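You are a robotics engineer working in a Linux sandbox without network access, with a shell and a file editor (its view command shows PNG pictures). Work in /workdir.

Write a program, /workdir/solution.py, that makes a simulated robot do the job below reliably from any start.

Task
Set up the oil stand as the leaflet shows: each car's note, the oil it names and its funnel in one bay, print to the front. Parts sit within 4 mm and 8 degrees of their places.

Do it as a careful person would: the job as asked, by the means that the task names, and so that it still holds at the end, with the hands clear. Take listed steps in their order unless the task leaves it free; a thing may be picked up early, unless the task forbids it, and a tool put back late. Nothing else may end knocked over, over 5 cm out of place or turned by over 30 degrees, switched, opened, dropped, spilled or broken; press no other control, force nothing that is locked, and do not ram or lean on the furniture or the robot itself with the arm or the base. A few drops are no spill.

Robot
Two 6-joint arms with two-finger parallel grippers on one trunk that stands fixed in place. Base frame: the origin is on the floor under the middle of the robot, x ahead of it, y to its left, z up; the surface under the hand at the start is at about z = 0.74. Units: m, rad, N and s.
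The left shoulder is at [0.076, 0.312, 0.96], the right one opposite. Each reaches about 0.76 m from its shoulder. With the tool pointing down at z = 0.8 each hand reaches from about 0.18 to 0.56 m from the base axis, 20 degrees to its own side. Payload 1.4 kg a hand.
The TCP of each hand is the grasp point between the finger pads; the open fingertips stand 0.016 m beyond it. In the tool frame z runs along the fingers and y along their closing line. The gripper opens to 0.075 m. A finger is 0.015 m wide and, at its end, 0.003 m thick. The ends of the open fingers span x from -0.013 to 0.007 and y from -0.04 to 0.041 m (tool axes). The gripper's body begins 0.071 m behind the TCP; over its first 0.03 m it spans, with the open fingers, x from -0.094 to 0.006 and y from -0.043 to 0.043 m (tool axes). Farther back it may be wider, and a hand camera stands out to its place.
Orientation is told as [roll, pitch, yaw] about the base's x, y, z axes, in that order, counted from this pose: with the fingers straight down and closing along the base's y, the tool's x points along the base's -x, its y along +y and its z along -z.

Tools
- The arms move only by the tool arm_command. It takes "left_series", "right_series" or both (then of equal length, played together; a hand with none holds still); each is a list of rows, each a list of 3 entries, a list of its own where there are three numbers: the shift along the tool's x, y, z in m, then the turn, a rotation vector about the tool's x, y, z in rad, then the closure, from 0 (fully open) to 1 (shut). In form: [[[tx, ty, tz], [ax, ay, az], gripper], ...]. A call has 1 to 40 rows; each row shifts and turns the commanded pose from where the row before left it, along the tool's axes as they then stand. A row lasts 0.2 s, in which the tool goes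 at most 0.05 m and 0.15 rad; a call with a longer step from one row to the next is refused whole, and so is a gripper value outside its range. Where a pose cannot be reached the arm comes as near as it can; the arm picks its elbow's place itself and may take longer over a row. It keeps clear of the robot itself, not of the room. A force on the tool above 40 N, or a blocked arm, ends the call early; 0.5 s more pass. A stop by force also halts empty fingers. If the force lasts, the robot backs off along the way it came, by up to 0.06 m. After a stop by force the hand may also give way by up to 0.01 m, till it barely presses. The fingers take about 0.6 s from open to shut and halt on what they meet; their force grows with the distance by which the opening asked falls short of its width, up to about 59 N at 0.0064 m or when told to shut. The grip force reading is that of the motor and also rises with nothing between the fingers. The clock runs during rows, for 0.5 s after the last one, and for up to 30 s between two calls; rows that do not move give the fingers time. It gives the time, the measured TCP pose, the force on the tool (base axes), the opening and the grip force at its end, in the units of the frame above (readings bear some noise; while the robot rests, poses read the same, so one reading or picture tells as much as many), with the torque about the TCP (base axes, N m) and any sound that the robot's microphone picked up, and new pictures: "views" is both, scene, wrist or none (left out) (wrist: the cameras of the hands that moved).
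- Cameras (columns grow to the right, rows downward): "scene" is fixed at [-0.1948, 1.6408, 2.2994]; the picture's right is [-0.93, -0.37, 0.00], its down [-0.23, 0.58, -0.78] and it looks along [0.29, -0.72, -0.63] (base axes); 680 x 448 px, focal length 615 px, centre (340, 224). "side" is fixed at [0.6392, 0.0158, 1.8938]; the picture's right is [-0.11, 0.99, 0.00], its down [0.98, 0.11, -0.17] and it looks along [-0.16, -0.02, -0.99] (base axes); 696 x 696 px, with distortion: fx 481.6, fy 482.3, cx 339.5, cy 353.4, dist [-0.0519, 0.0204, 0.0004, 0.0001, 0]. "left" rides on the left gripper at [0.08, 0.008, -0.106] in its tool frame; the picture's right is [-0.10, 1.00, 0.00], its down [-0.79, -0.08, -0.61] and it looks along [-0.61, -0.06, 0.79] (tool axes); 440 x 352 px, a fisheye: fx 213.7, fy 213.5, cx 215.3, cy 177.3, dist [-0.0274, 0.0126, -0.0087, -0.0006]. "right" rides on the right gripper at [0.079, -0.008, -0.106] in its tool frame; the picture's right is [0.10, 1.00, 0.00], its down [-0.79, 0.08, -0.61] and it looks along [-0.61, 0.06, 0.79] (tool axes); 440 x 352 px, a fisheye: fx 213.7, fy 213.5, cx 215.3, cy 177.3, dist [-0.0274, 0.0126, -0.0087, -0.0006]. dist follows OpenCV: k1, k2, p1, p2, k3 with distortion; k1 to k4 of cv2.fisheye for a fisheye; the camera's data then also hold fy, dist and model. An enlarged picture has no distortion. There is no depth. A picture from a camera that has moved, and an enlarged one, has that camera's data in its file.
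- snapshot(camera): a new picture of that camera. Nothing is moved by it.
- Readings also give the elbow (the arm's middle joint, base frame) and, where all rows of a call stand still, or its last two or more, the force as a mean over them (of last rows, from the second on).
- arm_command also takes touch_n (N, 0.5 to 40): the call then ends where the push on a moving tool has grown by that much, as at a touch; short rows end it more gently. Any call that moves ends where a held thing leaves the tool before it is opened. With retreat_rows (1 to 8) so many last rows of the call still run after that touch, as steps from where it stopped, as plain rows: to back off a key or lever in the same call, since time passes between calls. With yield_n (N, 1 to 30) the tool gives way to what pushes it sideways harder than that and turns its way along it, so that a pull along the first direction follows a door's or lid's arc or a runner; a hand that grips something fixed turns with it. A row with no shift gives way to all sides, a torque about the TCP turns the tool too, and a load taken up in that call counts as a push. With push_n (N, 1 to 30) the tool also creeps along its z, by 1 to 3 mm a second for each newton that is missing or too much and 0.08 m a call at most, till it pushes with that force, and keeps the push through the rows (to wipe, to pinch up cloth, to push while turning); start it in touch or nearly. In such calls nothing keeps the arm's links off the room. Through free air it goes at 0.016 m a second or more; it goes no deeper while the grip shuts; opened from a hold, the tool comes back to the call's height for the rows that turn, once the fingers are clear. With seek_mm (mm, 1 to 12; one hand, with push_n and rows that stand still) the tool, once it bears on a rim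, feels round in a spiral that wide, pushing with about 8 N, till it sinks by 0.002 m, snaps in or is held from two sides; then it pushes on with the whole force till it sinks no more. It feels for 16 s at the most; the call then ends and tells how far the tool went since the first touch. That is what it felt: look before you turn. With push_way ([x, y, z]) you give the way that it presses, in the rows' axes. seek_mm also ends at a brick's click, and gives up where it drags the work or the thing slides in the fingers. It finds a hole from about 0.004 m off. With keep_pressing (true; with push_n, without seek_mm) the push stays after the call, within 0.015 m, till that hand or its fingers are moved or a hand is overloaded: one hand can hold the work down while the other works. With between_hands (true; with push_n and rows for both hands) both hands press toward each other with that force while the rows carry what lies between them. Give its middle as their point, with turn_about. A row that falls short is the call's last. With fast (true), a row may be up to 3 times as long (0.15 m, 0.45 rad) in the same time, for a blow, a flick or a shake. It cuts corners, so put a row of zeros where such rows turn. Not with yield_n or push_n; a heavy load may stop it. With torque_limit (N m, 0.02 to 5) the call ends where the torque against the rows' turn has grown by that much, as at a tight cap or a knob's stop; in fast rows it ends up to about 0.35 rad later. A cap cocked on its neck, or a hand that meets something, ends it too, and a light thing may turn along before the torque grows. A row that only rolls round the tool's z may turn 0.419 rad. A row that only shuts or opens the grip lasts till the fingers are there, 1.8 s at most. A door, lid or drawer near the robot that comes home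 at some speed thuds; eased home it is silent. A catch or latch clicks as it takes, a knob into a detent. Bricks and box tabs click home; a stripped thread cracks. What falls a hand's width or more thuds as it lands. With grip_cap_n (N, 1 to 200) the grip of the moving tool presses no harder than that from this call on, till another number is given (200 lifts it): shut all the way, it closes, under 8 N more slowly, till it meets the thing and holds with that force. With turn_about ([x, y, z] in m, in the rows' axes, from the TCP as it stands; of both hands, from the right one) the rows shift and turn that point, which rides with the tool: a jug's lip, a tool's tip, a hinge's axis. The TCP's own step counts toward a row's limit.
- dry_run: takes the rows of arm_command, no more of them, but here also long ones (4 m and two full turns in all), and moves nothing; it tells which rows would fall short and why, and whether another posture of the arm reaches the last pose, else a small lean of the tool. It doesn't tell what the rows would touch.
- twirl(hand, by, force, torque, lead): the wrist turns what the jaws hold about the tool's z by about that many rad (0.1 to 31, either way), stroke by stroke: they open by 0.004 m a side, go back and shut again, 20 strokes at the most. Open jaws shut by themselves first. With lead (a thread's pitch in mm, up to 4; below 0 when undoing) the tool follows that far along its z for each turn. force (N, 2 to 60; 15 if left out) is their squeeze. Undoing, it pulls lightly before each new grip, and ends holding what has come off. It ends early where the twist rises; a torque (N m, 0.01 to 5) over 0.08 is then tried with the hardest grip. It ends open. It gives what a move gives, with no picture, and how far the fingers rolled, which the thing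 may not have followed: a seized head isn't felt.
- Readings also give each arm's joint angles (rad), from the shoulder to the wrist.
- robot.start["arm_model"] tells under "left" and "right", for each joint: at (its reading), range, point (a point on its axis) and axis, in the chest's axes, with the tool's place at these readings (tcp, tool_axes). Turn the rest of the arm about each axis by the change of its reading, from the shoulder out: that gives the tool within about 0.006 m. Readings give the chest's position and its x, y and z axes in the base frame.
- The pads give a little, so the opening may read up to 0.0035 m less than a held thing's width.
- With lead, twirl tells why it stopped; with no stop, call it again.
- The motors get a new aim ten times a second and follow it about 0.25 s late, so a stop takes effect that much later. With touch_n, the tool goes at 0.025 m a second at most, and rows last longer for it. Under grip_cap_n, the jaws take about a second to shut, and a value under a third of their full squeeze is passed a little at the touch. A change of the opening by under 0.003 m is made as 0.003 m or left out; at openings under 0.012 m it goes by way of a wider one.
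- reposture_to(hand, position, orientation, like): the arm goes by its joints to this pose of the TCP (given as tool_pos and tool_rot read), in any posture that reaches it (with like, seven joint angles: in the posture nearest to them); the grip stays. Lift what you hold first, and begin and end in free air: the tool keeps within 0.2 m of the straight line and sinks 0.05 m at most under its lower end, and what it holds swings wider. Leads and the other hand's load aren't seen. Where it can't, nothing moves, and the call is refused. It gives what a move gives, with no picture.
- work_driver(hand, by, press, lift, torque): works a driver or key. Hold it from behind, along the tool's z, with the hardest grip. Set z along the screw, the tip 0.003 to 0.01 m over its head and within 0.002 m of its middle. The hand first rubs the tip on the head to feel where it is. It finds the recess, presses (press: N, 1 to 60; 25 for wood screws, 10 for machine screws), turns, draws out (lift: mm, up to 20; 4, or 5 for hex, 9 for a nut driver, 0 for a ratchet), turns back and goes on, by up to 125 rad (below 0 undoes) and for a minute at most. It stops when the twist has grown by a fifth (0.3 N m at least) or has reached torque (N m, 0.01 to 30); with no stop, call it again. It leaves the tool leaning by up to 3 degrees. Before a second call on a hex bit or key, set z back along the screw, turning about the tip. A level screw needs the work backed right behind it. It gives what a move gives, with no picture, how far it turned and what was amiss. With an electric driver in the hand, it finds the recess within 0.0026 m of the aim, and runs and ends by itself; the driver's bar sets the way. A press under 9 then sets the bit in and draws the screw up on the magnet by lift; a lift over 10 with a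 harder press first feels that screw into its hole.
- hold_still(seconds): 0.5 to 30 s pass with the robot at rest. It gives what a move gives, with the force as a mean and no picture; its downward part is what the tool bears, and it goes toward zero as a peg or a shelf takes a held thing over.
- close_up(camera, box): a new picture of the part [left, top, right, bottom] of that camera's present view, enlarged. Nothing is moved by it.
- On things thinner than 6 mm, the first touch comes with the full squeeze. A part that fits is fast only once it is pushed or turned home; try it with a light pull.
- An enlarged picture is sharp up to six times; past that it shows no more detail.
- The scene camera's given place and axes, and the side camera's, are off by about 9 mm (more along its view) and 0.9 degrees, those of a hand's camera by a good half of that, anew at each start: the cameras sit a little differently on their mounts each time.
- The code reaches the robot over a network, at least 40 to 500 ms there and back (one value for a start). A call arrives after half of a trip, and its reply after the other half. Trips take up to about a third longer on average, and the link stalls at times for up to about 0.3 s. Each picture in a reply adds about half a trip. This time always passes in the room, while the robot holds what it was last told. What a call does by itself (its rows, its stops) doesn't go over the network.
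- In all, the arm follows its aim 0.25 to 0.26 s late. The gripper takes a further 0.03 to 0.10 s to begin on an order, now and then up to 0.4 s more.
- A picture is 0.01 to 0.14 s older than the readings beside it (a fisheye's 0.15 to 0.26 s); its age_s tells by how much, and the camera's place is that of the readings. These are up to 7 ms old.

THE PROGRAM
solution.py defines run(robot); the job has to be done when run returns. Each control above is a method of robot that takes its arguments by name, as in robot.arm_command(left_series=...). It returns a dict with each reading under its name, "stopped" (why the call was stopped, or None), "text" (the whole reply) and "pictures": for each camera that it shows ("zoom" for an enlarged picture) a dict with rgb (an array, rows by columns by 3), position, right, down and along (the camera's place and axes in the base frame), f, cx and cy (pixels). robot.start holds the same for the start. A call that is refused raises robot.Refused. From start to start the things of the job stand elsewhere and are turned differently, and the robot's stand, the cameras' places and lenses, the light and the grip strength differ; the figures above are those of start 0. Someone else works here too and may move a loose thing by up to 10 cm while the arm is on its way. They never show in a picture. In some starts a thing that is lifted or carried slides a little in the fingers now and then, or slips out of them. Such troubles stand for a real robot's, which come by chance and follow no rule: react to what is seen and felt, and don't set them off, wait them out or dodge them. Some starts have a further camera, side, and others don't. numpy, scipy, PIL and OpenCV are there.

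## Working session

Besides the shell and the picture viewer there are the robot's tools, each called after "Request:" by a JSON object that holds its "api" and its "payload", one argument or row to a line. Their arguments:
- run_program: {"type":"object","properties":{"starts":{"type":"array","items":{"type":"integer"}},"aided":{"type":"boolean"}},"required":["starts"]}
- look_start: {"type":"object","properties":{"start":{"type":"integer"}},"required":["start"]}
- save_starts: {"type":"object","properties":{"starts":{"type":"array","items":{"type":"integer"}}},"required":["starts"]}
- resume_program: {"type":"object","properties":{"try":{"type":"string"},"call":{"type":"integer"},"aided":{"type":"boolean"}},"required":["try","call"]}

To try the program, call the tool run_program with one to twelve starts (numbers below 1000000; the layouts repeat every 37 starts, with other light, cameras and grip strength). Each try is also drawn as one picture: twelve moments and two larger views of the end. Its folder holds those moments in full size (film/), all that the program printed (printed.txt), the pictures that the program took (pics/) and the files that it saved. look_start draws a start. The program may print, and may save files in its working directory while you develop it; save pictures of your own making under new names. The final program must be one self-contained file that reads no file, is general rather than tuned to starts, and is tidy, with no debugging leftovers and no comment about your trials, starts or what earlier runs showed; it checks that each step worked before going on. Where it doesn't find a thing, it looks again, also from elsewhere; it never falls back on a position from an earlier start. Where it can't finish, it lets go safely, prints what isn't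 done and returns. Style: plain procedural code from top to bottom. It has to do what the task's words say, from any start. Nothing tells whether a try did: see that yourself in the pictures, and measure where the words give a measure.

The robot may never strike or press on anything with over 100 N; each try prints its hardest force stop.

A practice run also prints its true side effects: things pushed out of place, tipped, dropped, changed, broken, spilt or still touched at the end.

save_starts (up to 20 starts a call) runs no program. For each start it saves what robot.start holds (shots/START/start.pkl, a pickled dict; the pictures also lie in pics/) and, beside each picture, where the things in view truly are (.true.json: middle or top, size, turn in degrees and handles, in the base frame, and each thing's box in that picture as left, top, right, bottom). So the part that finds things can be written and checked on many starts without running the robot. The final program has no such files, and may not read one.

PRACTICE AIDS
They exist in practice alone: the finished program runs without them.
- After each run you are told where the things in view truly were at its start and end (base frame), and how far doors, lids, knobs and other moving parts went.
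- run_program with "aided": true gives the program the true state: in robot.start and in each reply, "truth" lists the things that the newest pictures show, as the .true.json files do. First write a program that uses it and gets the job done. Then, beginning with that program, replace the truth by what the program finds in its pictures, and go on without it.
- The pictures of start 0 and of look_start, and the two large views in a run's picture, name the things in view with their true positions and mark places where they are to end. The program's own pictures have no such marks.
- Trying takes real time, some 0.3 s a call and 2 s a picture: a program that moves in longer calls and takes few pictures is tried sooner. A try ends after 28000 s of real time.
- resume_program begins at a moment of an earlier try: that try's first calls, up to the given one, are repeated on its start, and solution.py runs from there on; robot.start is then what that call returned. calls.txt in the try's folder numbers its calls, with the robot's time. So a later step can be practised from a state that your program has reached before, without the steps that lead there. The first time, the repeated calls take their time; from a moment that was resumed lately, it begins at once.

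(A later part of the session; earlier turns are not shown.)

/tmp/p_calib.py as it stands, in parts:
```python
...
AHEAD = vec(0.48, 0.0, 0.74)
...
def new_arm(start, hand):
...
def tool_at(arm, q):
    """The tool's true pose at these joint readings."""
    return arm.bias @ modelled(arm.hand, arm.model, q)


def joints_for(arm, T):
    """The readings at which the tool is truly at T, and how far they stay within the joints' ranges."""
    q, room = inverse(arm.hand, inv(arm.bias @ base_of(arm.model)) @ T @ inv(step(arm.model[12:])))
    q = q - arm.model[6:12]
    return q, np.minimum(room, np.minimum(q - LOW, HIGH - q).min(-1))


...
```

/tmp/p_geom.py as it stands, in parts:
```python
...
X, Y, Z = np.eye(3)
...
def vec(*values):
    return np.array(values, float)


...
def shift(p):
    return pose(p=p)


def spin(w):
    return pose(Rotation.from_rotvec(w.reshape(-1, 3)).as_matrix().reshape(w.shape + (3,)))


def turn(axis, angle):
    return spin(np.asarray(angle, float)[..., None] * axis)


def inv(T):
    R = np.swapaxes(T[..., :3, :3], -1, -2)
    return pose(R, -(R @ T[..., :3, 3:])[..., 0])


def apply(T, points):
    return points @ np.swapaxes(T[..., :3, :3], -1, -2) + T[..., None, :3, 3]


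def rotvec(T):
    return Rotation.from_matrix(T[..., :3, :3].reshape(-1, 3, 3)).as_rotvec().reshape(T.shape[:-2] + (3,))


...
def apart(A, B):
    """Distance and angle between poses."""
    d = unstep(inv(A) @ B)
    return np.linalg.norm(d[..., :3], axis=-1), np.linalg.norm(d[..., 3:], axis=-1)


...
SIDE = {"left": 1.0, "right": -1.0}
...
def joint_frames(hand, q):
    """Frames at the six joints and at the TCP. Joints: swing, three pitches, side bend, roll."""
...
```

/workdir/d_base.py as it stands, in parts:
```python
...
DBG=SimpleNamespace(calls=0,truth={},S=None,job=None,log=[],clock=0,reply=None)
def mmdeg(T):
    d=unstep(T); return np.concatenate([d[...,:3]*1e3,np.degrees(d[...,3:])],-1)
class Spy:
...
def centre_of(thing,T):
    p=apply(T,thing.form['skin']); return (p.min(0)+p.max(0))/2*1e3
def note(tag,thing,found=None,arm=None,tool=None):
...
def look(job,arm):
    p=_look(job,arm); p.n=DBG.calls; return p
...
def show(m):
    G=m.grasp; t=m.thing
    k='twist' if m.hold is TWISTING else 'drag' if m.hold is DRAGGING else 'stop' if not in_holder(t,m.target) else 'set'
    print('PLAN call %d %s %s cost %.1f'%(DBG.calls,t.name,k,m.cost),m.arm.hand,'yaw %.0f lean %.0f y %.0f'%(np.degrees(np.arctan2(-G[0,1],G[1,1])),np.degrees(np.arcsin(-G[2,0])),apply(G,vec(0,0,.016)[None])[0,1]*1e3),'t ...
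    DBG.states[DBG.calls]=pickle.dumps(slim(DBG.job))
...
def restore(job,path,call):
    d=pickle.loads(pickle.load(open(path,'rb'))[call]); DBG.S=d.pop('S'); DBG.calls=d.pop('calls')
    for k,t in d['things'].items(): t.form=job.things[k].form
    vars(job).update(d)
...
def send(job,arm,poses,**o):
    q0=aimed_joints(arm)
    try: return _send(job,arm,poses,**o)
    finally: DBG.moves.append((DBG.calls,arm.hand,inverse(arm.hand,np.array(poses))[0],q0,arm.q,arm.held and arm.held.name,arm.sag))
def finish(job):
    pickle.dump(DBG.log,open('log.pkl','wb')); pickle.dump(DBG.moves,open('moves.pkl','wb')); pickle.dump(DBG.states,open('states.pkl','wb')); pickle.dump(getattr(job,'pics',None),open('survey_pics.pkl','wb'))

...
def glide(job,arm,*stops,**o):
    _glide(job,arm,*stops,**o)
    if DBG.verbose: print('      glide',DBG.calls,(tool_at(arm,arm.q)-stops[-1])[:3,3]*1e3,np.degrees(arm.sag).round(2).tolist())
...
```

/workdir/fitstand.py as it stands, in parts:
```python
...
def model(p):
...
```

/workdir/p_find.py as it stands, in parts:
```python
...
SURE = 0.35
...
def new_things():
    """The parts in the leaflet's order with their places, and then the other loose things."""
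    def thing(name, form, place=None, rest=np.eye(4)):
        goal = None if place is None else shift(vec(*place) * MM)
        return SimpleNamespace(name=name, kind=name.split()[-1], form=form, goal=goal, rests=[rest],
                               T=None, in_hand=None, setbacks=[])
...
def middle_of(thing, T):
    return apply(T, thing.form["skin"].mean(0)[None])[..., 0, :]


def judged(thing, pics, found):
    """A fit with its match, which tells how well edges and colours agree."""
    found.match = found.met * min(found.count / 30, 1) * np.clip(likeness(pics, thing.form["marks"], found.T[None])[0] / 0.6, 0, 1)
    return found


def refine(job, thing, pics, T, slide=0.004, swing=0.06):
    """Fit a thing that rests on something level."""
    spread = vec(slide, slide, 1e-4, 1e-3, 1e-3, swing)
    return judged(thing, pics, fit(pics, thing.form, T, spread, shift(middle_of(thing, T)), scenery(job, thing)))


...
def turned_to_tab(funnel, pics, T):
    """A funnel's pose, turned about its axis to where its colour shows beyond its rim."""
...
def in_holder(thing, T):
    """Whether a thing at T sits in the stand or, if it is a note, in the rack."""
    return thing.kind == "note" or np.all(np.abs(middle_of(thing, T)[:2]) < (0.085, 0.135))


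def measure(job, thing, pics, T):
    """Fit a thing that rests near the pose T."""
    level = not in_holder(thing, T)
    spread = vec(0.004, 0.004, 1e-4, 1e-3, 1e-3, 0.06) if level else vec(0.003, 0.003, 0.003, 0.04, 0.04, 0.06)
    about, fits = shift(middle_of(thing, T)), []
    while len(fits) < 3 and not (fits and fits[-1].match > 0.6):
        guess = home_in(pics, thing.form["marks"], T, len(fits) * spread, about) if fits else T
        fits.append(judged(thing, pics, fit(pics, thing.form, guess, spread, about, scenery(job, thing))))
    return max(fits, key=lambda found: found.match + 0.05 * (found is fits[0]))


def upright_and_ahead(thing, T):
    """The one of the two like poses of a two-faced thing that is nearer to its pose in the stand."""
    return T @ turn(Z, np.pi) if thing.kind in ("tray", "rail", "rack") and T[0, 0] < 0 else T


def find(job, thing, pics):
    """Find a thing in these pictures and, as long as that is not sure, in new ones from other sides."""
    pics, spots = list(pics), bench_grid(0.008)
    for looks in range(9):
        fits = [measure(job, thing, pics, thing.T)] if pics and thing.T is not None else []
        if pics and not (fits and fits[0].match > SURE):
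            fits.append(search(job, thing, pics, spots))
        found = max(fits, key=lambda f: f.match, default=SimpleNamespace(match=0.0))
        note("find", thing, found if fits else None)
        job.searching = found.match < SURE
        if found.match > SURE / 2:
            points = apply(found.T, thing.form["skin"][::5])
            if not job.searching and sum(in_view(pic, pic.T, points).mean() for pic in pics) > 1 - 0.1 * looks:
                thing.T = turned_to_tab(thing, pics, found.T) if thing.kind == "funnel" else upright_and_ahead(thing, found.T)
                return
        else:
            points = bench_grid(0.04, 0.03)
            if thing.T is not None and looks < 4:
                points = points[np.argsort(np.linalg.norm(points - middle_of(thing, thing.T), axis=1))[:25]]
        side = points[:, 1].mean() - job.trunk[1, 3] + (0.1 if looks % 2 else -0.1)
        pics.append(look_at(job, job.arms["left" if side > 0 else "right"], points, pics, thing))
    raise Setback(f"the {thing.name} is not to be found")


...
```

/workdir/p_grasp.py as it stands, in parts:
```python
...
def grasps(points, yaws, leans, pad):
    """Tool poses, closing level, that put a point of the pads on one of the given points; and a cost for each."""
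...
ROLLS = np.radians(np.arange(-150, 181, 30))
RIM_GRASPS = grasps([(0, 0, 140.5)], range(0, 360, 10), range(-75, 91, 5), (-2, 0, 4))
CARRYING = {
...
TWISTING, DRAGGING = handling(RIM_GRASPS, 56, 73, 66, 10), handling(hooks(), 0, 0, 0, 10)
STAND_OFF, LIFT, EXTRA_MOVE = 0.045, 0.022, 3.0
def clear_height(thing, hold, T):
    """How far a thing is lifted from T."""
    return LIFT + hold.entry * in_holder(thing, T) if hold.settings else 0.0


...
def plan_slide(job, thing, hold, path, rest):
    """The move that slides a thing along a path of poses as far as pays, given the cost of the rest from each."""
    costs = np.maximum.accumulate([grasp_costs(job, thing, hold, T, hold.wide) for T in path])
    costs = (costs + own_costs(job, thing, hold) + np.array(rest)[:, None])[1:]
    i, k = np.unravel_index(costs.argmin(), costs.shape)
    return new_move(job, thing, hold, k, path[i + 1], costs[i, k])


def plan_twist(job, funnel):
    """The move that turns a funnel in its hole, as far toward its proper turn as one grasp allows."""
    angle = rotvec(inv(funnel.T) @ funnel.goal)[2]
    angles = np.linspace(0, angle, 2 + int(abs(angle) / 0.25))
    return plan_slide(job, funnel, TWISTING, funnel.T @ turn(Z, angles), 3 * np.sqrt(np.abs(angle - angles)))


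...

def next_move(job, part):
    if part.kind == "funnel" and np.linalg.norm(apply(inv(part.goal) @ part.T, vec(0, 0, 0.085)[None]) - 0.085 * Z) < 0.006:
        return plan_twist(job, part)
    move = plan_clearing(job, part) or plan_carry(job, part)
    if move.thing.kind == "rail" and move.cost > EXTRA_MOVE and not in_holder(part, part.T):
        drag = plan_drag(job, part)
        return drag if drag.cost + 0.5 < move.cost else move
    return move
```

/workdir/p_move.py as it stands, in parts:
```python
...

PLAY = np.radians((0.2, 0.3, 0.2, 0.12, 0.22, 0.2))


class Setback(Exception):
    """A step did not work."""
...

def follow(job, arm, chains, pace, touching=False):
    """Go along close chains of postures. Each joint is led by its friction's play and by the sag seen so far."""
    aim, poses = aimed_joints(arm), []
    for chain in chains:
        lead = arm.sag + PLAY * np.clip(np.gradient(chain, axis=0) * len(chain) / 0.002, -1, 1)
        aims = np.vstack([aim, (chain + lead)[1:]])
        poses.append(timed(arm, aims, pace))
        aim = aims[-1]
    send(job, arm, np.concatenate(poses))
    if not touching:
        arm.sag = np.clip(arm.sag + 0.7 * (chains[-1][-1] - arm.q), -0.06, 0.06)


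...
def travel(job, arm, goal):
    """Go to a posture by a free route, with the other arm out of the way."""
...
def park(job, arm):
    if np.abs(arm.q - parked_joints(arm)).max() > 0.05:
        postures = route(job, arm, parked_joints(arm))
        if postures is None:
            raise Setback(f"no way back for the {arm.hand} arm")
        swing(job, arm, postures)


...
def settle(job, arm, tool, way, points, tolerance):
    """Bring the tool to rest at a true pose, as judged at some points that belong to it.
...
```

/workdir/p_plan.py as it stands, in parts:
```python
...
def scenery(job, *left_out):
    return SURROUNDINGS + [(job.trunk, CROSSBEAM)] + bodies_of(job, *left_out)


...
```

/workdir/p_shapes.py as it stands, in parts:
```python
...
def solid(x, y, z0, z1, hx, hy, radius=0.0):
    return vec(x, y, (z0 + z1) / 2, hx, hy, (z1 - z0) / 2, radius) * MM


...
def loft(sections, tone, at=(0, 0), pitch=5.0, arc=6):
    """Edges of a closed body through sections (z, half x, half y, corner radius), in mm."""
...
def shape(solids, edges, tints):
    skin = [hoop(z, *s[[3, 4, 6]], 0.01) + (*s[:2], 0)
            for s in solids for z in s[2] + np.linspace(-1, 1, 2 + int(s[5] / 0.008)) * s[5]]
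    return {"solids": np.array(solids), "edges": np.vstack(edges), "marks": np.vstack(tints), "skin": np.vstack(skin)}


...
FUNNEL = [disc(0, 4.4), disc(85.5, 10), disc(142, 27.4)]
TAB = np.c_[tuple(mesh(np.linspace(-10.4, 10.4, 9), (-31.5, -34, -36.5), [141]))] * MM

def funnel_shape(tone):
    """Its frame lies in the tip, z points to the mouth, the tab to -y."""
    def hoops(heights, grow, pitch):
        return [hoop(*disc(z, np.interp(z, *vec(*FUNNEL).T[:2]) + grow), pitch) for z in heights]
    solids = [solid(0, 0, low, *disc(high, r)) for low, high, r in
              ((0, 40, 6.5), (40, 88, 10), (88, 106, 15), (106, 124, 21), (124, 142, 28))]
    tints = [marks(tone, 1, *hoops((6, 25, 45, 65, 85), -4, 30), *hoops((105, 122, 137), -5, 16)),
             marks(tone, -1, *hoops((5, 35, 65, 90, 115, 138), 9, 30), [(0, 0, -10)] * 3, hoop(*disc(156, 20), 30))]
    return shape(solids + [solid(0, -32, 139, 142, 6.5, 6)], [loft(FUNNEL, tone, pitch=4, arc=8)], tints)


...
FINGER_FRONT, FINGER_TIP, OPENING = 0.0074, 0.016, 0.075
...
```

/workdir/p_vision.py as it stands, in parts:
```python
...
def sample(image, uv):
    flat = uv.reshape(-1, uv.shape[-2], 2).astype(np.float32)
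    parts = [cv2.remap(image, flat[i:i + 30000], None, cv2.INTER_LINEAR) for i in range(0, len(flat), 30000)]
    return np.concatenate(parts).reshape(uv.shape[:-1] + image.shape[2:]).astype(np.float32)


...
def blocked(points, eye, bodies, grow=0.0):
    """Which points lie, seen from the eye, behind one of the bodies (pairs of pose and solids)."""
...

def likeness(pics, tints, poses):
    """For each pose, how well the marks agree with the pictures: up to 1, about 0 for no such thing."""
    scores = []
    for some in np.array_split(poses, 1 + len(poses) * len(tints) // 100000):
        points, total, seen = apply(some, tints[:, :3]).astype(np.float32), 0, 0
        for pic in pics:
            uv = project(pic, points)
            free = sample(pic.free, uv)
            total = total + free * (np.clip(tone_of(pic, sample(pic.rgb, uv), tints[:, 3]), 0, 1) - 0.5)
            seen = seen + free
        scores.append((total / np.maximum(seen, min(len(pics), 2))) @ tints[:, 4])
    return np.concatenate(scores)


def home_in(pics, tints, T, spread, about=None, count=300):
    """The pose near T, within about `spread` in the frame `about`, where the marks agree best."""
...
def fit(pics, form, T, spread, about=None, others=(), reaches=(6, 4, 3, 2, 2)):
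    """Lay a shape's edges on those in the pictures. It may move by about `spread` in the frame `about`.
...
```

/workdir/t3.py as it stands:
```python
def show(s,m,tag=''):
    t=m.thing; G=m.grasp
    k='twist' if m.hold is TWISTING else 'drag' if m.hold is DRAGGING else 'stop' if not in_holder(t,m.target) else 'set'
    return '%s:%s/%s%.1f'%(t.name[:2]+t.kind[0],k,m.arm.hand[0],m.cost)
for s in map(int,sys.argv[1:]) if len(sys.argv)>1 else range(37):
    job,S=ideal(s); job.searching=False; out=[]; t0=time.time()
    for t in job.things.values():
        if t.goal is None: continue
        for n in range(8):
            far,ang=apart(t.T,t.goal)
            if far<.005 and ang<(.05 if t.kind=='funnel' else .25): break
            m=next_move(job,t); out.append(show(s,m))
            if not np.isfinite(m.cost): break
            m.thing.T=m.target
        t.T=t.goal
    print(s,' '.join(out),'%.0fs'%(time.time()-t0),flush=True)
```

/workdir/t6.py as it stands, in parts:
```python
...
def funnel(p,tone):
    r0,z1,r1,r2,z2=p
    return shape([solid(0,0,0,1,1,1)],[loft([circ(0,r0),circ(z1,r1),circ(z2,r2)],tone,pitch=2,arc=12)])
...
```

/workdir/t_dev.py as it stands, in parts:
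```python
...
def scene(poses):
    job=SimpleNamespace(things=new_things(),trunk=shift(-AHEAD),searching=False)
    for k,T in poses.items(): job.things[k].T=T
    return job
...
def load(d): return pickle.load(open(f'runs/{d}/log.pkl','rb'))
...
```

View /workdir/v/a.png

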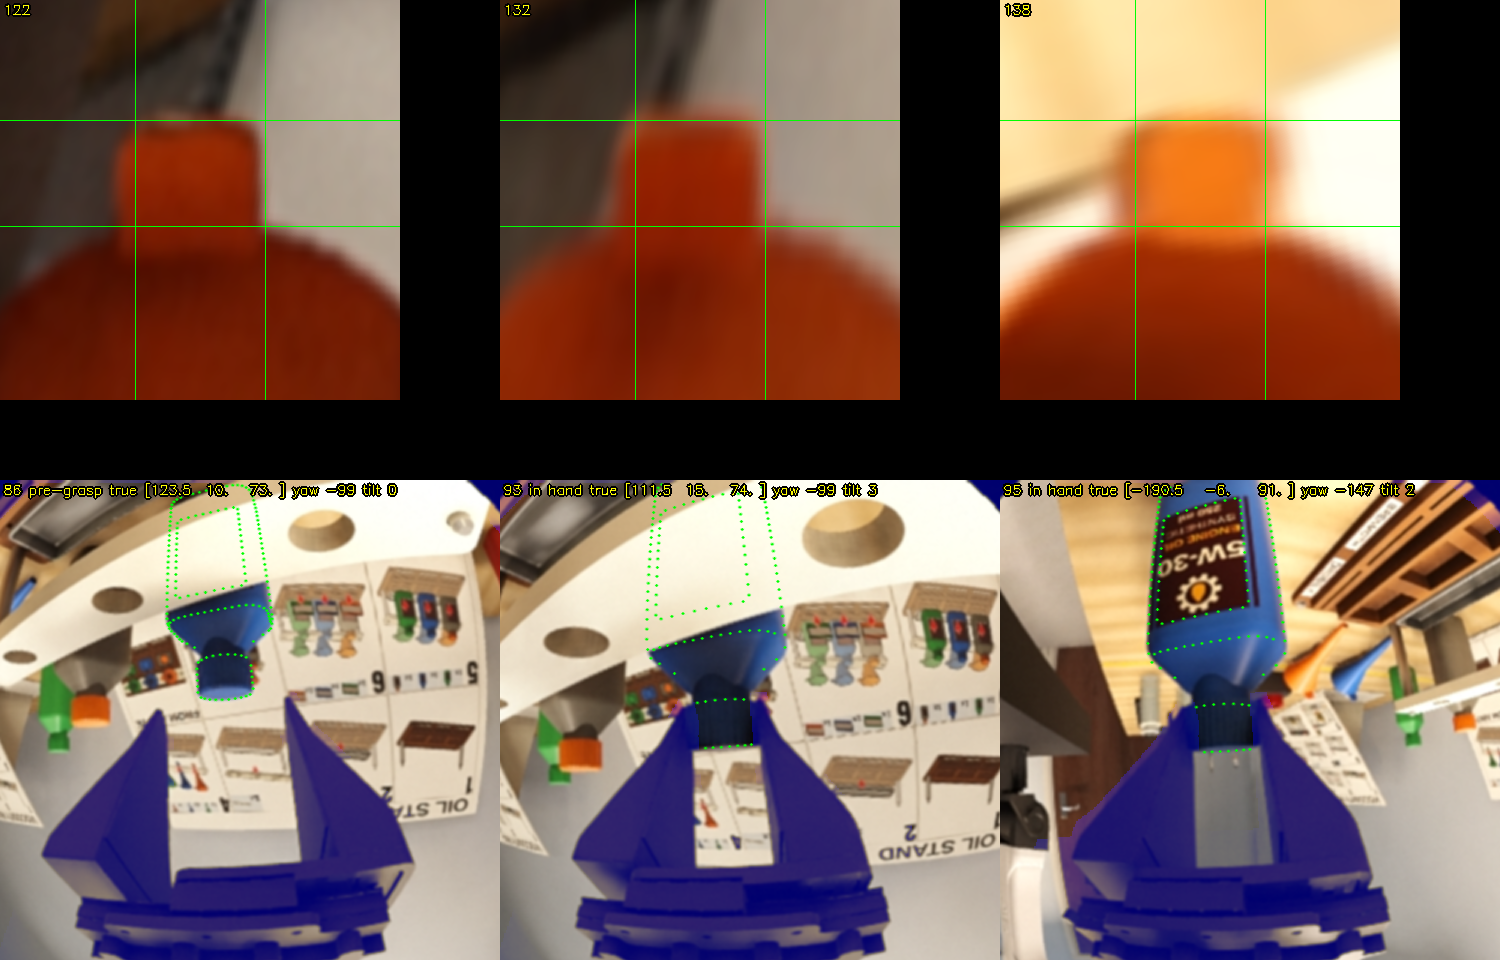

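```bash
cd /workdir && python - <<'EOF'
def edit(f,*pairs):
    s=open(f).read()
    for a,b in pairs:
        assert s.count(a)==1,(f,a,s.count(a))
        s=s.replace(a,b)
    open(f,'w').write(s)
edit('p_shapes.py',
('''    return shape(solids + [solid(0, -32, 139, 142, 6.5, 6)], [loft(FUNNEL, tone, pitch=4, arc=8)], tints)''',
'''    tab = loft([(140.2, 7, 7, 2), (142, 7, 7, 2)], tone, (0, -31.1), 1.5, 2)
    edges = [loft(FUNNEL, tone, pitch=4, arc=8), tab[tab[:, 1] < -0.029]]
    return shape(solids + [solid(0, -32, 139, 142, 7, 6)], edges, tints)'''),
('np.linspace(-10.4, 10.4, 9), (-31.5, -34, -36.5)','np.linspace(-11.2, 11.2, 9), (-31.5, -34, -36.5)'))
edit('p_vision.py',
('def likeness(pics, tints, poses):','def likeness(pics, tints, poses, others=()):'),
('''            free = sample(pic.free, uv)
            total''','''            free = sample(pic.free, uv) * ~blocked(points[0], pic.T[:3, 3], others)
            total'''))
edit('p_find.py',
('''def judged(thing, pics, found):
    """A fit with its match, which tells how well edges and colours agree."""
    found.match = found.met * min(found.count / 30, 1) * np.clip(likeness(pics, thing.form["marks"], found.T[None])[0] / 0.6, 0, 1)
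    return found''','''def fitted(job, thing, pics, T, spread, about):
    """A thing's fit near T with its match, which tells how well edges and colours agree."""
    others = scenery(job, thing)
    found = fit(pics, thing.form, T, spread, about, others)
    colours = likeness(pics, thing.form["marks"], found.T[None], others[1:])[0]
    found.match = found.met * min(found.count / 30, 1) * np.clip(colours / 0.6, 0, 1)
    return found'''),
('''    spread = vec(slide, slide, 1e-4, 1e-3, 1e-3, swing)
    return judged(thing, pics, fit(pics, thing.form, T, spread, shift(middle_of(thing, T)), scenery(job, thing)))''',
'''    return fitted(job, thing, pics, T, vec(slide, slide, 1e-4, 1e-3, 1e-3, swing), shift(middle_of(thing, T)))'''),
('''def measure(job, thing, pics, T):
    """Fit a thing that rests near the pose T."""
    level = not in_holder(thing, T)
    spread = vec(0.004, 0.004, 1e-4, 1e-3, 1e-3, 0.06) if level else vec(0.003, 0.003, 0.003, 0.04, 0.04, 0.06)
    about, fits = shift(middle_of(thing, T)), []
    while len(fits) < 3 and not (fits and fits[-1].match > 0.6):
        guess = home_in(pics, thing.form["marks"], T, len(fits) * spread, about) if fits else T
        fits.append(judged(thing, pics, fit(pics, thing.form, guess, spread, about, scenery(job, thing))))
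    return max(fits, key=lambda found: found.match + 0.05 * (found is fits[0]))''',
'''def measure(job, thing, pics, tool=None):
    """Fit a thing near where it is thought to be, at rest or in the fingers of a tool."""
    about, spread, fits = shift(middle_of(thing, thing.T)), vec(0.004, 0.004, 1e-4, 1e-3, 1e-3, 0.06), []
    if tool is not None:
        about, spread = tool, vec(0.0015, 0.0004, 0.0015, 0.015, 0.04, 0.015)
    elif in_holder(thing, thing.T):
        spread = vec(0.003, 0.003, 0.003, 0.04, 0.04, 0.06)
    while len(fits) < 3 and not (fits and fits[-1].match > 0.6):
        guess = home_in(pics, thing.form["marks"], thing.T, len(fits) ** 2 * spread, about) if fits else thing.T
        found = fitted(job, thing, pics, guess, spread, about)
        if thing.kind == "funnel":
            found = fitted(job, thing, pics, turned_to_tab(thing, pics, found.T), spread, about)
        fits.append(found)
    return max(fits, key=lambda found: found.match * (1.15 if found is fits[0] else 1))'''),
('measure(job, thing, pics, thing.T)] if','measure(job, thing, pics)] if'),
('def thing(name, form, place=None, rest=np.eye(4)):','def thing(name, form, place=None, rest=np.eye(4)):'),
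)
edit('p_grasp.py',
('RIM_GRASPS = grasps([(0, 0, 140.5)], range(0, 360, 10),','RIM_GRASPS = grasps([(0, 0, 140.5)], [*range(45, 136, 10), *range(225, 316, 10)],'))
edit('p_move.py',
('''PLAY = np.radians((0.2, 0.3, 0.2, 0.12, 0.22, 0.2))
''','''PLAY, STIFFNESS = np.radians((0.2, 0.3, 0.2, 0.12, 0.22, 0.2)), vec(80, 80, 80, 10, 10, 10)
WEIGHT = {"tray": 1.6, "rail": 1.3, "funnel": 0.2, "bottle": 2.6, "note": 0.1}
'''),
('''def follow(job, arm, chains, pace, touching=False):
    """Go along close chains of postures. Each joint is led by its friction's play and by the sag seen so far."""''',
'''def give(arm, q):
    """How far the joints give under the held thing's weight."""
    if not arm.held:
        return 0.0
    frames = joint_frames(arm.hand, q + arm.model[6:12])
    middle = middle_of(arm.held, frames[6] @ arm.held.in_hand)
    levers = [np.cross(F[:, :3, axis], middle - F[:, :3, 3])[:, 2] for F, axis in zip(frames, (2, 1, 1, 1, 0, 2))]
    return -WEIGHT[arm.held.kind] * np.array(levers).T / STIFFNESS


def follow(job, arm, chains, pace, touching=False):
    """Go along close chains of postures. Each joint is led by its load, its friction's play and the sag seen so far."""'''),
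('lead = arm.sag + PLAY','lead = arm.sag - give(arm, chain) + PLAY'))
EOF
cat > p_job.py <<'EOF'


# ---------------------------------------------------------------- picking and placing


def grip(job, arm, width, **options):
    arm.closure = float(np.clip(1 - width / OPENING, 0, 1))
    send(job, arm, [arm.aim], **options)


def holds(arm, hold):
    return arm.closure == 1 and (hold.width == 0 or -min(0.006, 0.6 * hold.width) < arm.width - hold.width < 0.004)


def take_hold(job, move):
    """Go to a thing, see that it is still there, and shut the fingers on it."""
    thing, arm, hold = move.thing, move.arm, move.hold
    grip(job, arm, hold.wide)
    travel(job, arm, joints_for(arm, thing.T @ move.grasp @ shift(-STAND_OFF * Z))[0])
    found = measure(job, thing, [look(job, arm)])
    note("pre-grasp", thing, found)
    far, angle = apart(found.T @ move.grasp, thing.T @ move.grasp)
    if found.match < SURE / 2 or far > 0.008 or angle > 0.2:
        raise Setback(f"the {thing.name} is not where it was")
    thing.T = move.origin = found.T
    tool = thing.T @ move.grasp
    near = tool @ shift(-0.02 * Z)
    settle(job, arm, near, tool[:3, 2], near[None, :3, 3], 0.0015)
    glide(job, arm, tool)
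    grip(job, arm, 0, grip_cap_n=hold.force)
    note("gripped", thing, None, arm, tool)
    if not holds(arm, hold):
        raise Setback(f"the fingers missed the {thing.name}")
    arm.held, thing.in_hand = thing, shift((inv(tool_at(arm, arm.q)) @ tool)[:3, 3] * (1, 0, 1)) @ inv(move.grasp)


def look_in_hand(job, arm, hold):
    """See how the held thing sits in the fingers."""
    thing, pic = arm.held, look(job, arm)
    if not holds(arm, hold):
        raise Setback(f"the {thing.name} has slipped")
    found = measure(job, thing, [pic], pic.tool)
    note("in hand", thing, found, arm)
    if found.match > SURE / 1.5:
        thing.T, thing.in_hand = found.T, inv(pic.tool) @ found.T


def lower(job, arm, tool, rim):
    """Let the held thing down past a rim, which is so high over its goal. On the rim it is rubbed about."""
    zigzag = vec((0.7, 0, 0), (-1, 0, 0), (1, 0.7, 0), (-1, 0.7, 0), (1, -0.7, 0), (-1, -0.7, 0), (0, 0, 0))
    for reach in (0, 0.004, 0.006, 0.008):
        if reach:
            glide(job, arm, *(shift(reach * zigzag + (rim - 0.006) * Z) @ tool), pace=0.1, touching=True)
        glide(job, arm, shift((rim - 0.008) * Z) @ tool, pace=0.2, touching=True)
        note("down %d" % (reach * 1000), arm.held, None, arm, tool)
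        if (tool_at(arm, arm.q) - tool)[2, 3] < rim - 0.0035:
            return
    raise Setback(f"the {arm.held.name} does not go into its place")


def hold_over(job, arm, hold, T):
    """Bring the held thing to rest at a pose, by what the camera sees."""
    thing, skin = arm.held, arm.held.form["skin"]
    for _ in range(2):
        look_in_hand(job, arm, hold)
        settle(job, arm, T @ inv(thing.in_hand), -Z, apply(T, skin[skin[:, 2] < 0.001]), 0.001)
        note("hover", thing, None, arm, T @ inv(thing.in_hand))


def place(job, arm, hold, target):
    """Set the held thing down. Into a tight place it goes with one corner first, which is then drawn to the walls."""
    thing, rim, side = arm.held, hold.entry * in_holder(arm.held, target), SIDE[arm.hand]
    corner, tilt, inward = hold.tipping * (rim > 0) * vec((1, side, 1), (side, 1, 1), (1, side, 1))
    tipped = target @ shift(corner) @ spin(tilt) @ shift(-corner)
    entry, pressed = shift(inward) @ tipped, shift(-1.4 * inward - 0.003 * Z)
    travel(job, arm, joints_for(arm, shift(clear_height(thing, hold, target) * Z) @ target @ inv(thing.in_hand))[0])
    hold_over(job, arm, hold, shift((rim + 0.008) * Z) @ entry)
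    hand = inv(thing.in_hand)
    if rim > 0.008:
        lower(job, arm, entry @ hand, rim)
    glide(job, arm, shift(-0.002 * Z) @ entry @ hand, pace=0.25, touching=True)
    note("bottom", thing, None, arm, entry @ hand)
    if inward.any():
        glide(job, arm, pressed @ tipped @ hand, pressed @ target @ hand, pace=0.2, touching=True)
        note("level", thing, None, arm, target @ hand)


def let_go(job, arm, hold):
    """Leave the weight to the support, open the fingers and draw them back."""
    tool = tool_at(arm, arm.q)
    if arm.held:
        arm.held.T, arm.held = tool @ arm.held.in_hand, None
    glide(job, arm, tool, touching=True)
    grip(job, arm, max(hold.release, arm.width + hold.release - hold.width) if arm.closure == 1 else arm.width)
    glide(job, arm, tool @ shift(-STAND_OFF * Z))


def carry_out(job, move):
    thing, arm, hold = move.thing, move.arm, move.hold
    take_hold(job, move)
    if hold is DRAGGING:
        glide(job, arm, move.target @ move.grasp, touching=True)
    elif hold is TWISTING:
        glide(job, arm, shift(0.005 * Z) @ move.target @ inv(thing.in_hand))
        look_in_hand(job, arm, hold)
        for height in (0.005, -0.002):
            glide(job, arm, shift(height * Z) @ move.target @ inv(thing.in_hand), touching=height < 0)
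        note("bottom", thing, None, arm, move.target @ inv(thing.in_hand))
    else:
        glide(job, arm, shift(clear_height(thing, hold, thing.T) * Z) @ thing.T @ inv(thing.in_hand))
        look_in_hand(job, arm, hold)
        place(job, arm, hold, move.target)
    let_go(job, arm, hold)
    pics = [look(job, arm)]
    found = measure(job, thing, pics)
    note("after", thing, found)
    if found.match > SURE:
        thing.T = found.T
    if found.match < SURE or not (is_set(thing) or hangs(thing)):
        find(job, thing, pics)


def recover(job, move):
    """After a setback: put back what is still held, get the hand free, and find the thing again."""
    thing, arm, hold = move.thing, move.arm, move.hold
    thing.setbacks.append(move)
    send(job, arm, [arm.aim])
    if arm.held and holds(arm, hold) and hold.settings:
        try:
            glide(job, arm, shift(LIFT * Z) @ tool_at(arm, arm.q))
            place(job, arm, hold, move.origin)
        except Setback as setback:
            print(setback)
    if arm.held and not holds(arm, hold):
        arm.held = None
    let_go(job, arm, hold)
    find(job, thing, [look(job, arm)])


def is_set(part):
    move = middle_of(part, part.T) - middle_of(part, part.goal)
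    angles = np.degrees(rotvec(part.T @ inv(part.goal)))
    return (np.linalg.norm(move) < 0.0035 and (part.kind != "tray" or move[2] < 0.0018) and abs(angles[2]) < 4
            and np.linalg.norm(angles) < (10 if part.kind == "note" else 7))


def set_part(job, part):
    for _ in range(10):
        if is_set(part):
            return
        move = job.move = next_move(job, part)
        show(move)
        if not np.isfinite(move.cost):
            raise Setback(f"no grasp for the {part.name}")
        try:
            carry_out(job, move)
        except Setback as setback:
            print("SETBACK", setback)
            recover(job, move)
    raise Setback(f"the {part.name} does not stay in its place")


def new_job(robot):
    return SimpleNamespace(robot=robot, arms={hand: new_arm(robot.start, hand) for hand in SIDE}, things=new_things(),
                           searching=True, trunk=shift(-AHEAD))
EOF
python - <<'EOF'
def edit(f,*pairs):
    s=open(f).read()
    for a,b in pairs:
        assert s.count(a)==1,(f,a,s.count(a))
        s=s.replace(a,b)
    open(f,'w').write(s)
edit('/workdir/p_grasp.py',
('''    angle = rotvec(inv(funnel.T) @ funnel.goal)[2]
    angles = np.linspace(0, angle, 2 + int(abs(angle) / 0.25))
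    return plan_slide(job, funnel, TWISTING, funnel.T @ turn(Z, angles), 3 * np.sqrt(np.abs(angle - angles)))''',
'''    angle = rotvec(inv(funnel.goal) @ funnel.T)[2]
    angles = np.linspace(angle, 0, 2 + int(abs(angle) / 0.25))
    path = np.concatenate([[funnel.T], funnel.goal @ turn(Z, angles[1:])])
    return plan_slide(job, funnel, TWISTING, path, 3 * np.sqrt(np.abs(angles)))'''),
('''def next_move(job, part):
    if part.kind == "funnel" and np.linalg.norm(apply(inv(part.goal) @ part.T, vec(0, 0, 0.085)[None]) - 0.085 * Z) < 0.006:
''','''def hangs(thing):
    """Whether a thing is a funnel that hangs in its own hole, however it is turned."""
    return thing.kind == "funnel" and np.linalg.norm(apply(inv(thing.goal) @ thing.T, 0.087 * Z[None]) - 0.087 * Z) < 0.007


def next_move(job, part):
    if hangs(part):
'''))
edit('/workdir/d_base.py',
("p=apply(T,thing.form['skin']); return (p.min(0)+p.max(0))/2*1e3","p=thing.form['skin']; return apply(T,((p.min(0)+p.max(0))/2)[None])[0]*1e3"))
open('/workdir/t_edit.py','w').write('''def edit(f,*pairs):
    f='/workdir/'+f; s=open(f).read()
    for a,b in pairs:
        assert s.count(a)==1,(f,a,s.count(a))
        s=s.replace(a,b)
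    open(f,'w').write(s)
def swap(f,a,b,new):
    f='/workdir/'+f; s=open(f).read(); i=s.index(a); j=s.index(b,i+1) if b else len(s)
    open(f,'w').write(s[:i]+new+s[j:])
''')
EOF
cat > d_r.py <<'EOF'
def run(robot):
    job=DBG.job=new_job(Spy(robot))
    restore(job,'/workdir/runs/%s/states.pkl'%RESUME[0],RESUME[1])
    try:
        for t in job.things.values():
            if t.goal is not None: set_part(job,t)
        for a in job.arms.values(): park(job,a)
    except Exception: traceback.print_exc(file=sys.stdout)
    finish(job)
    print('.\n'*300)
EOF
sed -i "s/print('.\\\\n'\*1)/print('.\\\\n'*300)/" d_a.py; cat d_a.py
cat > res <<'EOF'
#!/bin/bash
echo "RESUME=('$1',$2)" > /workdir/d_rr.py; /workdir/mk sol d_base.py d_rr.py ${3:-d_r.py}
EOF
chmod +x res; ./res 022_start17 86
cat > t4.py <<'EOF'
L=load('022_start2')+load('022_start17'); 
for tag,name,T,T0,pic,poses,tr in L:
    if name=='orange funnel' and pic.n>80:
        job=scene(poses); t=job.things[name]; t.T=T
        t0=time.time(); f=measure(job,t,[pic],pic.tool if tag=='in hand' else None); p=t.form['skin']
        print(pic.n,tag,'%.2f'%f.match,(apply(f.T,((p.min(0)+p.max(0))/2)[None])[0]*1e3).round(1),mmdeg(f.T)[3:].round(1),tr,'%.1fs'%(time.time()-t0))
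EOF
./mk t4.py;  ./mk t3.py 17 0
```

```text
def run(robot):
    job=DBG.job=new_job(Spy(robot))
    try:
        find_all(job)
        for t in job.things.values():
            if t.goal is not None: set_part(job,t)
        for a in job.arms.values(): park(job,a)
    except Exception: traceback.print_exc(file=sys.stdout)
    finish(job)
    print('.\n'*300)
110 pre-grasp 0.39 [  11.9 -235.6   20.7] [  17.6 -108.3  128.5] true [   9.5 -232.    20. ] yaw 33 tilt 81 0.3s
115 in hand 0.27 [  13.7 -235.4   41.8] [  17.4 -109.4  127.2] true [  11.5 -232.    43. ] yaw 31 tilt 81 0.3s
118 in hand 0.48 [ 43.6  74.7 214. ] [ -1.4   1.1 -61.8] true [ 42.5  72.  211. ] yaw -152 tilt 1 0.2s
122 in hand 0.46 [ 45.7  74.8 201.5] [ -1.    0.1 -61.7] true [ 44.5  73.  199. ] yaw -152 tilt 1 0.2s
132 find 0.52 [ 48.   77.5 106.7] [  3.3  -2.2 -61.5] true [ 45.5  75.  105. ] yaw -152 tilt 2 0.2s
134 find 0.58 [ 47.   75.5 104.2] [  1.   -0.7 -63.4] true [ 45.5  75.  105. ] yaw -152 tilt 2 0.2s
138 pre-grasp 0.58 [ 46.1  72.7 102.8] [  2.1  -0.6 -63.9] true [ 45.5  75.  105. ] yaw -152 tilt 2 0.2s
146 find 0.87 [ 52.7  73.  103.6] [ 2.9  0.7 17.9] true [ 50.5  74.  104. ] yaw -70 tilt 2 0.0s
149 find 0.63 [ 51.7  72.3 107.2] [ 1.8  0.2 44.9] true [ 50.5  74.  104. ] yaw -70 tilt 2 0.0s
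153 pre-grasp 0.72 [ 53.   72.8 102.9] [ 3.1  0.6 19.9] true [ 50.5  74.  104. ] yaw -70 tilt 2 0.0s
162 find 0.65 [ 52.   72.2 102.7] [4.6 2.2 6.9] true [ 49.5  74.  104. ] yaw -83 tilt 4 0.0s
165 find 0.60 [ 52.2  84.4 106.2] [  4.4  -3.6 152.8] true [ 49.5  74.  104. ] yaw -83 tilt 4 0.2s
169 pre-grasp 0.69 [ 52.1  72.  102.5] [4.8 2.2 6.4] true [ 49.5  74.  104. ] yaw -83 tilt 4 0.1s
89 pre-grasp 0.48 [   7.3 -233.2   20.7] [  18.2 -108.5  128.8] true [   9.5 -232.    20. ] yaw 33 tilt 81 0.3s
97 in hand 0.26 [   7.8 -235.2   41.2] [  19.2 -108.2  125.4] true [  10.5 -232.    44. ] yaw 28 tilt 81 0.3s
100 in hand 0.54 [ 41.9  76.6 215.3] [ -2.2   2.2 -61. ] true [ 41.5  75.  210. ] yaw -151 tilt 1 0.3s
102 in hand 0.52 [ 46.   75.8 200.1] [  0.3  -0.2 -60.3] true [ 44.5  74.  196. ] yaw -151 tilt 1 0.3s
109 find 0.58 [ 45.4  77.5 108.3] [  0.1  -0.3 -60.7] true [ 45.5  76.  105. ] yaw -151 tilt 1 0.3s
112 find 0.71 [ 47.6  75.4 104.5] [  0.9  -0.3 -62.3] true [ 45.5  76.  105. ] yaw -151 tilt 1 0.1s
115 pre-grasp 0.63 [ 47.2  73.8 102.8] [  1.8   0.1 -62.4] true [ 45.5  76.  105. ] yaw -151 tilt 1 0.1s
17 drt:set/l0.4 fur:set/l0.3 orf:set/r2.2 orf:twist/r0.3 blf:set/r1.5 blf:twist/r0.2 grf:set/r2.3 grf:twist/l0.2 grb:set/l0.8 blb:set/l0.4 grb:set/r1.2 orn:set/l0.5 bln:set/l1.9 grn:set/l2.6 34s
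0 drt:set/r2.1 fur:set/l2.2 orf:set/r2.2 orf:twist/r0.5 grb:stop/r4.1 blf:set/r3.5 blf:twist/r0.8 grf:set/r3.4 grb:set/l0.4 blb:stop/l3.7 blb:set/r0.5 grb:set/r1.2 orn:set/l0.7 bln:set/l1.7 grn:set/l2.7 33s
```

```bash
cd /workdir && python - <<'EOF'
from t_edit import *
edit('p_grasp.py',('[*range(45, 136, 10), *range(225, 316, 10)]','[*range(45, 136, 5), *range(225, 316, 5)]'))
swap('p_find.py','    while len(fits) < 3 and','def upright_and_ahead','''    for widening in (0, 1, 4):
        guess = home_in(pics, thing.form["marks"], thing.T, widening * spread, about) if widening else thing.T
        fits.append(fitted(job, thing, pics, guess, spread, about))
        if thing.kind == "funnel":
            fits.append(fitted(job, thing, pics, turned_to_tab(thing, pics, fits[-1].T), spread, about))
        best = max(fits, key=lambda found: found.match * (1.08 if found is fits[0] else 1))
        if best.match > 0.6:
            break
    return best


''')
EOF
./mk t4.py | sed -n '9p;12p';  ./mk t3.py 0; ./res 022_start17 86
```

```text
149 find 0.63 [ 51.7  72.3 107.2] [ 1.8  0.2 44.9] true [ 50.5  74.  104. ] yaw -70 tilt 2 0.0s
165 find 0.65 [ 50.3  75.  105.4] [3.4 2.4 3.3] true [ 49.5  74.  104. ] yaw -83 tilt 4 0.0s
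0 drt:set/r2.1 fur:set/l2.2 orf:set/r2.2 orf:twist/r0.5 grb:stop/r4.1 blf:set/r2.7 blf:twist/r0.8 grf:set/r1.7 grb:set/l0.4 blb:stop/l3.7 blb:set/r0.5 grb:set/r1.2 orn:set/l0.7 bln:set/l1.7 grn:set/l2.7 29s
```

Request:
{"api": "resume_program", "payload": {
  "try": "022_start17",
  "call": 86,
  "aided": true
}}

```text
start 17: the program crashed; ended at 264 s after 0 calls; force stops 0; side effects: none; picture: runs/023_start17/film.png
truly, at the start (base frame, m): drip tray middle [0.313, 0.047, 0.749], turned -87.0 degrees; funnel rail middle [0.24, 0.057, 0.746], turned -89.0 degrees; orange oil note middle [0.41, 0.265, 0.768], turned -90.0 degrees; small grey oil bottle middle [0.32, 0.25, 0.813], turned 128.0 degrees; small orange funnel middle [0.445, -0.182, 0.76], turned 33.0 degrees; blue oil note middle [0.368, 0.265, 0.768], turned -90.0 degrees; small blue oil bottle middle [0.584, 0.224, 0.813], turned -74.0 degrees; small blue funnel middle [0.53, -0.182, 0.76], turned 33.0 degrees; green oil note middle [0.452, 0.265, 0.768], turned -90.0 degrees; small green oil bottle middle [0.635, -0.309, 0.813], turned 5.0 degrees; small green funnel middle [0.35, -0.182, 0.76], turned 147.0 degrees; measuring glass middle [0.285, -0.396, 0.782], turned -90.0 degrees; measuring glass middle [0.22, -0.396, 0.782], turned -90.0 degrees; green flow cup middle [0.359, -0.396, 0.771], turned -90.0 degrees; measuring glass middle [0.285, -0.328, 0.782], turned -90.0 degrees; dial thermometer middle [0.287, -0.609, 0.791], turned -90.0 degrees
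truly, at the end (base frame, m): drip tray middle [0.487, 0.051, 0.759], turned -90.0 degrees; funnel rail middle [0.485, 0.05, 0.854], turned -90.0 degrees; orange oil note middle [0.41, 0.265, 0.768], turned -90.0 degrees; small grey oil bottle middle [0.32, 0.25, 0.813], turned 128.0 degrees; small orange funnel middle [0.445, -0.182, 0.76], turned 33.0 degrees; blue oil note middle [0.368, 0.265, 0.768], turned -90.0 degrees; small blue oil bottle middle [0.584, 0.224, 0.813], turned -74.0 degrees; small blue funnel middle [0.53, -0.182, 0.76], turned 33.0 degrees; green oil note middle [0.452, 0.265, 0.768], turned -90.0 degrees; small green oil bottle middle [0.635, -0.309, 0.813], turned 5.0 degrees; small green funnel middle [0.35, -0.182, 0.76], turned 147.0 degrees; red flow cup middle [0.427, -0.328, 0.771], turned -90.0 degrees; orange flow cup middle [0.359, -0.328, 0.771], turned -90.0 degrees; blue flow cup middle [0.427, -0.396, 0.771], turned -90.0 degrees; measuring glass middle [0.285, -0.328, 0.782], turned -90.0 degrees; green flow cup middle [0.359, -0.396, 0.771], turned -90.0 degrees
Traceback (most recent call last):
  File "solution.py", line 1614, in run
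    job=DBG.job=new_job(Spy(robot))
                ~~~~~~~^^^^^^^^^^^^
  File "solution.py", line 1538, in new_job
    return SimpleNamespace(robot=robot, arms={hand: new_arm(robot.start, hand) for hand in SIDE}, things=new_things(),
                                                    ~~~~~~~^^^^^^^^^^^^^^^^^^^
  File "solution.py", line 545, in new_arm
    raw = start["pictures"][hand]
          ~~~~~~~~~~~~~~~~~^^^^^^
KeyError: 'left'
```

```bash
cd /workdir && sed -i 's/job=DBG.job=new_job(Spy(robot))/job=DBG.job=SimpleNamespace(robot=Spy(robot),things=new_things())/' d_r.py && ./res 022_start17 86
```

```text
(no output)
```

Request:
{"api": "resume_program", "payload": {
  "try": "022_start17",
  "call": 86,
  "aided": true
}}

```text
start 17: the program ran to its end; ended at 613 s after 114 calls; force stops 0; side effects: none; picture: runs/024_start17/film.png
truly, at the start (base frame, m): drip tray middle [0.313, 0.047, 0.749], turned -87.0 degrees; funnel rail middle [0.24, 0.057, 0.746], turned -89.0 degrees; orange oil note middle [0.41, 0.265, 0.768], turned -90.0 degrees; small grey oil bottle middle [0.32, 0.25, 0.813], turned 128.0 degrees; small orange funnel middle [0.445, -0.182, 0.76], turned 33.0 degrees; blue oil note middle [0.368, 0.265, 0.768], turned -90.0 degrees; small blue oil bottle middle [0.584, 0.224, 0.813], turned -74.0 degrees; small blue funnel middle [0.53, -0.182, 0.76], turned 33.0 degrees; green oil note middle [0.452, 0.265, 0.768], turned -90.0 degrees; small green oil bottle middle [0.635, -0.309, 0.813], turned 5.0 degrees; small green funnel middle [0.35, -0.182, 0.76], turned 147.0 degrees; measuring glass middle [0.285, -0.396, 0.782], turned -90.0 degrees; measuring glass middle [0.22, -0.396, 0.782],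 turned -90.0 degrees; green flow cup middle [0.359, -0.396, 0.771], turned -90.0 degrees; measuring glass middle [0.285, -0.328, 0.782], turned -90.0 degrees; dial thermometer middle [0.287, -0.609, 0.791], turned -90.0 degrees
truly, at the end (base frame, m): drip tray middle [0.487, 0.051, 0.759], turned -90.0 degrees; funnel rail middle [0.485, 0.05, 0.854], turned -90.0 degrees; orange oil note middle [0.41, 0.265, 0.768], turned -90.0 degrees; small grey oil bottle middle [0.32, 0.25, 0.813], turned 128.0 degrees; small orange funnel middle [0.485, 0.123, 0.845], turned -97.0 degrees; blue oil note middle [0.368, 0.265, 0.768], turned -90.0 degrees; small blue oil bottle middle [0.584, 0.224, 0.813], turned -74.0 degrees; small blue funnel middle [0.485, 0.045, 0.845], turned -90.0 degrees; green oil note middle [0.452, 0.265, 0.768], turned -90.0 degrees; small green oil bottle middle [0.635, -0.309, 0.813], turned 5.0 degrees; small green funnel middle [0.487, -0.031, 0.845], turned -59.0 degrees; oil stand leaflet middle [0.743, 0.047, 0.873], turned -90.0 degrees; spray bottle middle [0.509, 0.62, 1.083], turned -70.0 degrees; red flow cup middle [0.427, -0.328, 0.771], turned -90.0 degrees; spray bottle trigger middle [0.496, 0.654, 1.173], turned to -0.0 degrees (shut 0.0, open 20.0); orange flow cup middle [0.359, -0.328, 0.771], turned -90.0 degrees
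truly, parts that move: spray bottle trigger turns from 0 (shut) to 20 (open) degrees: -0 at the start, -0 to -0 on the way, -0 at the end
~~^^^^^^^^^^^^^^^^^^^^^^^^^^^^^
  File "solution.py", line 1451, in place
    hold_over(job, arm, hold, shift((rim + 0.008) * Z) @ entry)
    ~~~~~~~~~^^^^^^^^^^^^^^^^^^^^^^^^^^^^^^^^^^^^^^^^^^^^^^^^^^
  File "solution.py", line 1440, in hold_over
    settle(job, arm, T @ inv(thing.in_hand), -Z, apply(T, skin[skin[:, 2] < 0.001]), 0.001)
    ~~~~~~^^^^^^^^^^^^^^^^^^^^^^^^^^^^^^^^^^^^^^^^^^^^^^^^^^^^^^^^^^^^^^^^^^^^^^^^^^^^^^^^^
  File "solution.py", line 911, in settle
    follow(job, arm, [between(arm.q, goal + back), between(goal + back, goal)], 0.35)
    ~~~~~~^^^^^^^^^^^^^^^^^^^^^^^^^^^^^^^^^^^^^^^^^^^^^^^^^^^^^^^^^^^^^^^^^^^^^^^^^^^
  File "solution.py", line 857, in follow
    send(job, arm, np.concatenate(poses))
    ~~~~^^^^^^^^^^^^^^^^^^^^^^^^^^^^^^^^^
  File "solution.py", line 1602, in send
    try: return _send(job,arm,poses,**o)
                ~~~~~^^^^^^^^^^^^^^^^^^^
  File "solution.py", line 835, in send
    raise Setback(f"the {arm.hand} arm ended early: {reply['stopped'] or 'out of reach'}")
<run_path>.Setback: the right arm ended early: out of reach

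During handling of the above exception, another exception occurred:

Traceback (most recent call last):
  File "solution.py", line 1618, in run
    if t.goal is not None: set_part(job,t)
                           ~~~~~~~~^^^^^^^
  File "solution.py", line 1533, in set_part
    recover(job, move)
    ~~~~~~~^^^^^^^^^^^
  File "solution.py", line 1510, in recover
    let_go(job, arm, hold)
    ~~~~~~^^^^^^^^^^^^^^^^
  File "solution.py", line 1469, in let_go
    glide(job, arm, tool @ shift(-STAND_OFF * Z))
    ~~~~~^^^^^^^^^^^^^^^^^^^^^^^^^^^^^^^^^^^^^^^^
  File "solution.py", line 1609, in glide
    _glide(job,arm,*stops,**o)
    ~~~~~~^^^^^^^^^^^^^^^^^^^^
  File "solution.py", line 898, in glide
    raise Setback(f"out of the {arm.hand} arm's reach")
<run_path>.Setback: out of the right arm's reach
.
.
.
.
.
.
.
.
.
.
.
.
.
.
.
.
.
.
.
.
.
.
.
.
.
.
.
.
.
.
.
.
.
.
.
.
.
.
.
.
.
.
.
.
.
.
.
.
.
.
.
.
.
.
.
.
.
.
.
.
.
.
.
.
.
.
.
.
.
.
.
.
.
.
.
.
.
.
.
.
.
.
.
.
.
.
.
.
.
.
.
.
.
.
.
.
.
.
.
.
.
.
.
.
.
.
.
.
.
.
.
.
.
.
.
.
.
.
.
.
.
.
.
.
.
.
.
.
.
.
.
.
.
.
.
.
.
.
.
.
.
.
.
.
.
.
.
.
.
.
.
.
.
.
.
.
.
.
.
.
.
.
.
.
.
.
.
.
.
.
.
.
.
.
.
.
.
.
.
.
.
.
.
.
.
.
.
.
.
.
.
.
.
.
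.
.
.
.
.
.
.
.
.
.
.
.
.
.
.
.
.
.
.
.
.
.
.
.
.
.
.
.
.
.
.
.
.
.
.
.
.
.
.
.
.
.
.
.
.
.
.
.
.
.
.
.
.
.
.
.
.
.
.
.
.
.
.
.
.
.
.
.
.
.
.
.
.
.
.
.
.
.
.
.
.
.
.
.
.
.
.
.
.
.
.
.
.
.
.
.
.
.
.
.
.
.
.
.
.
.
```

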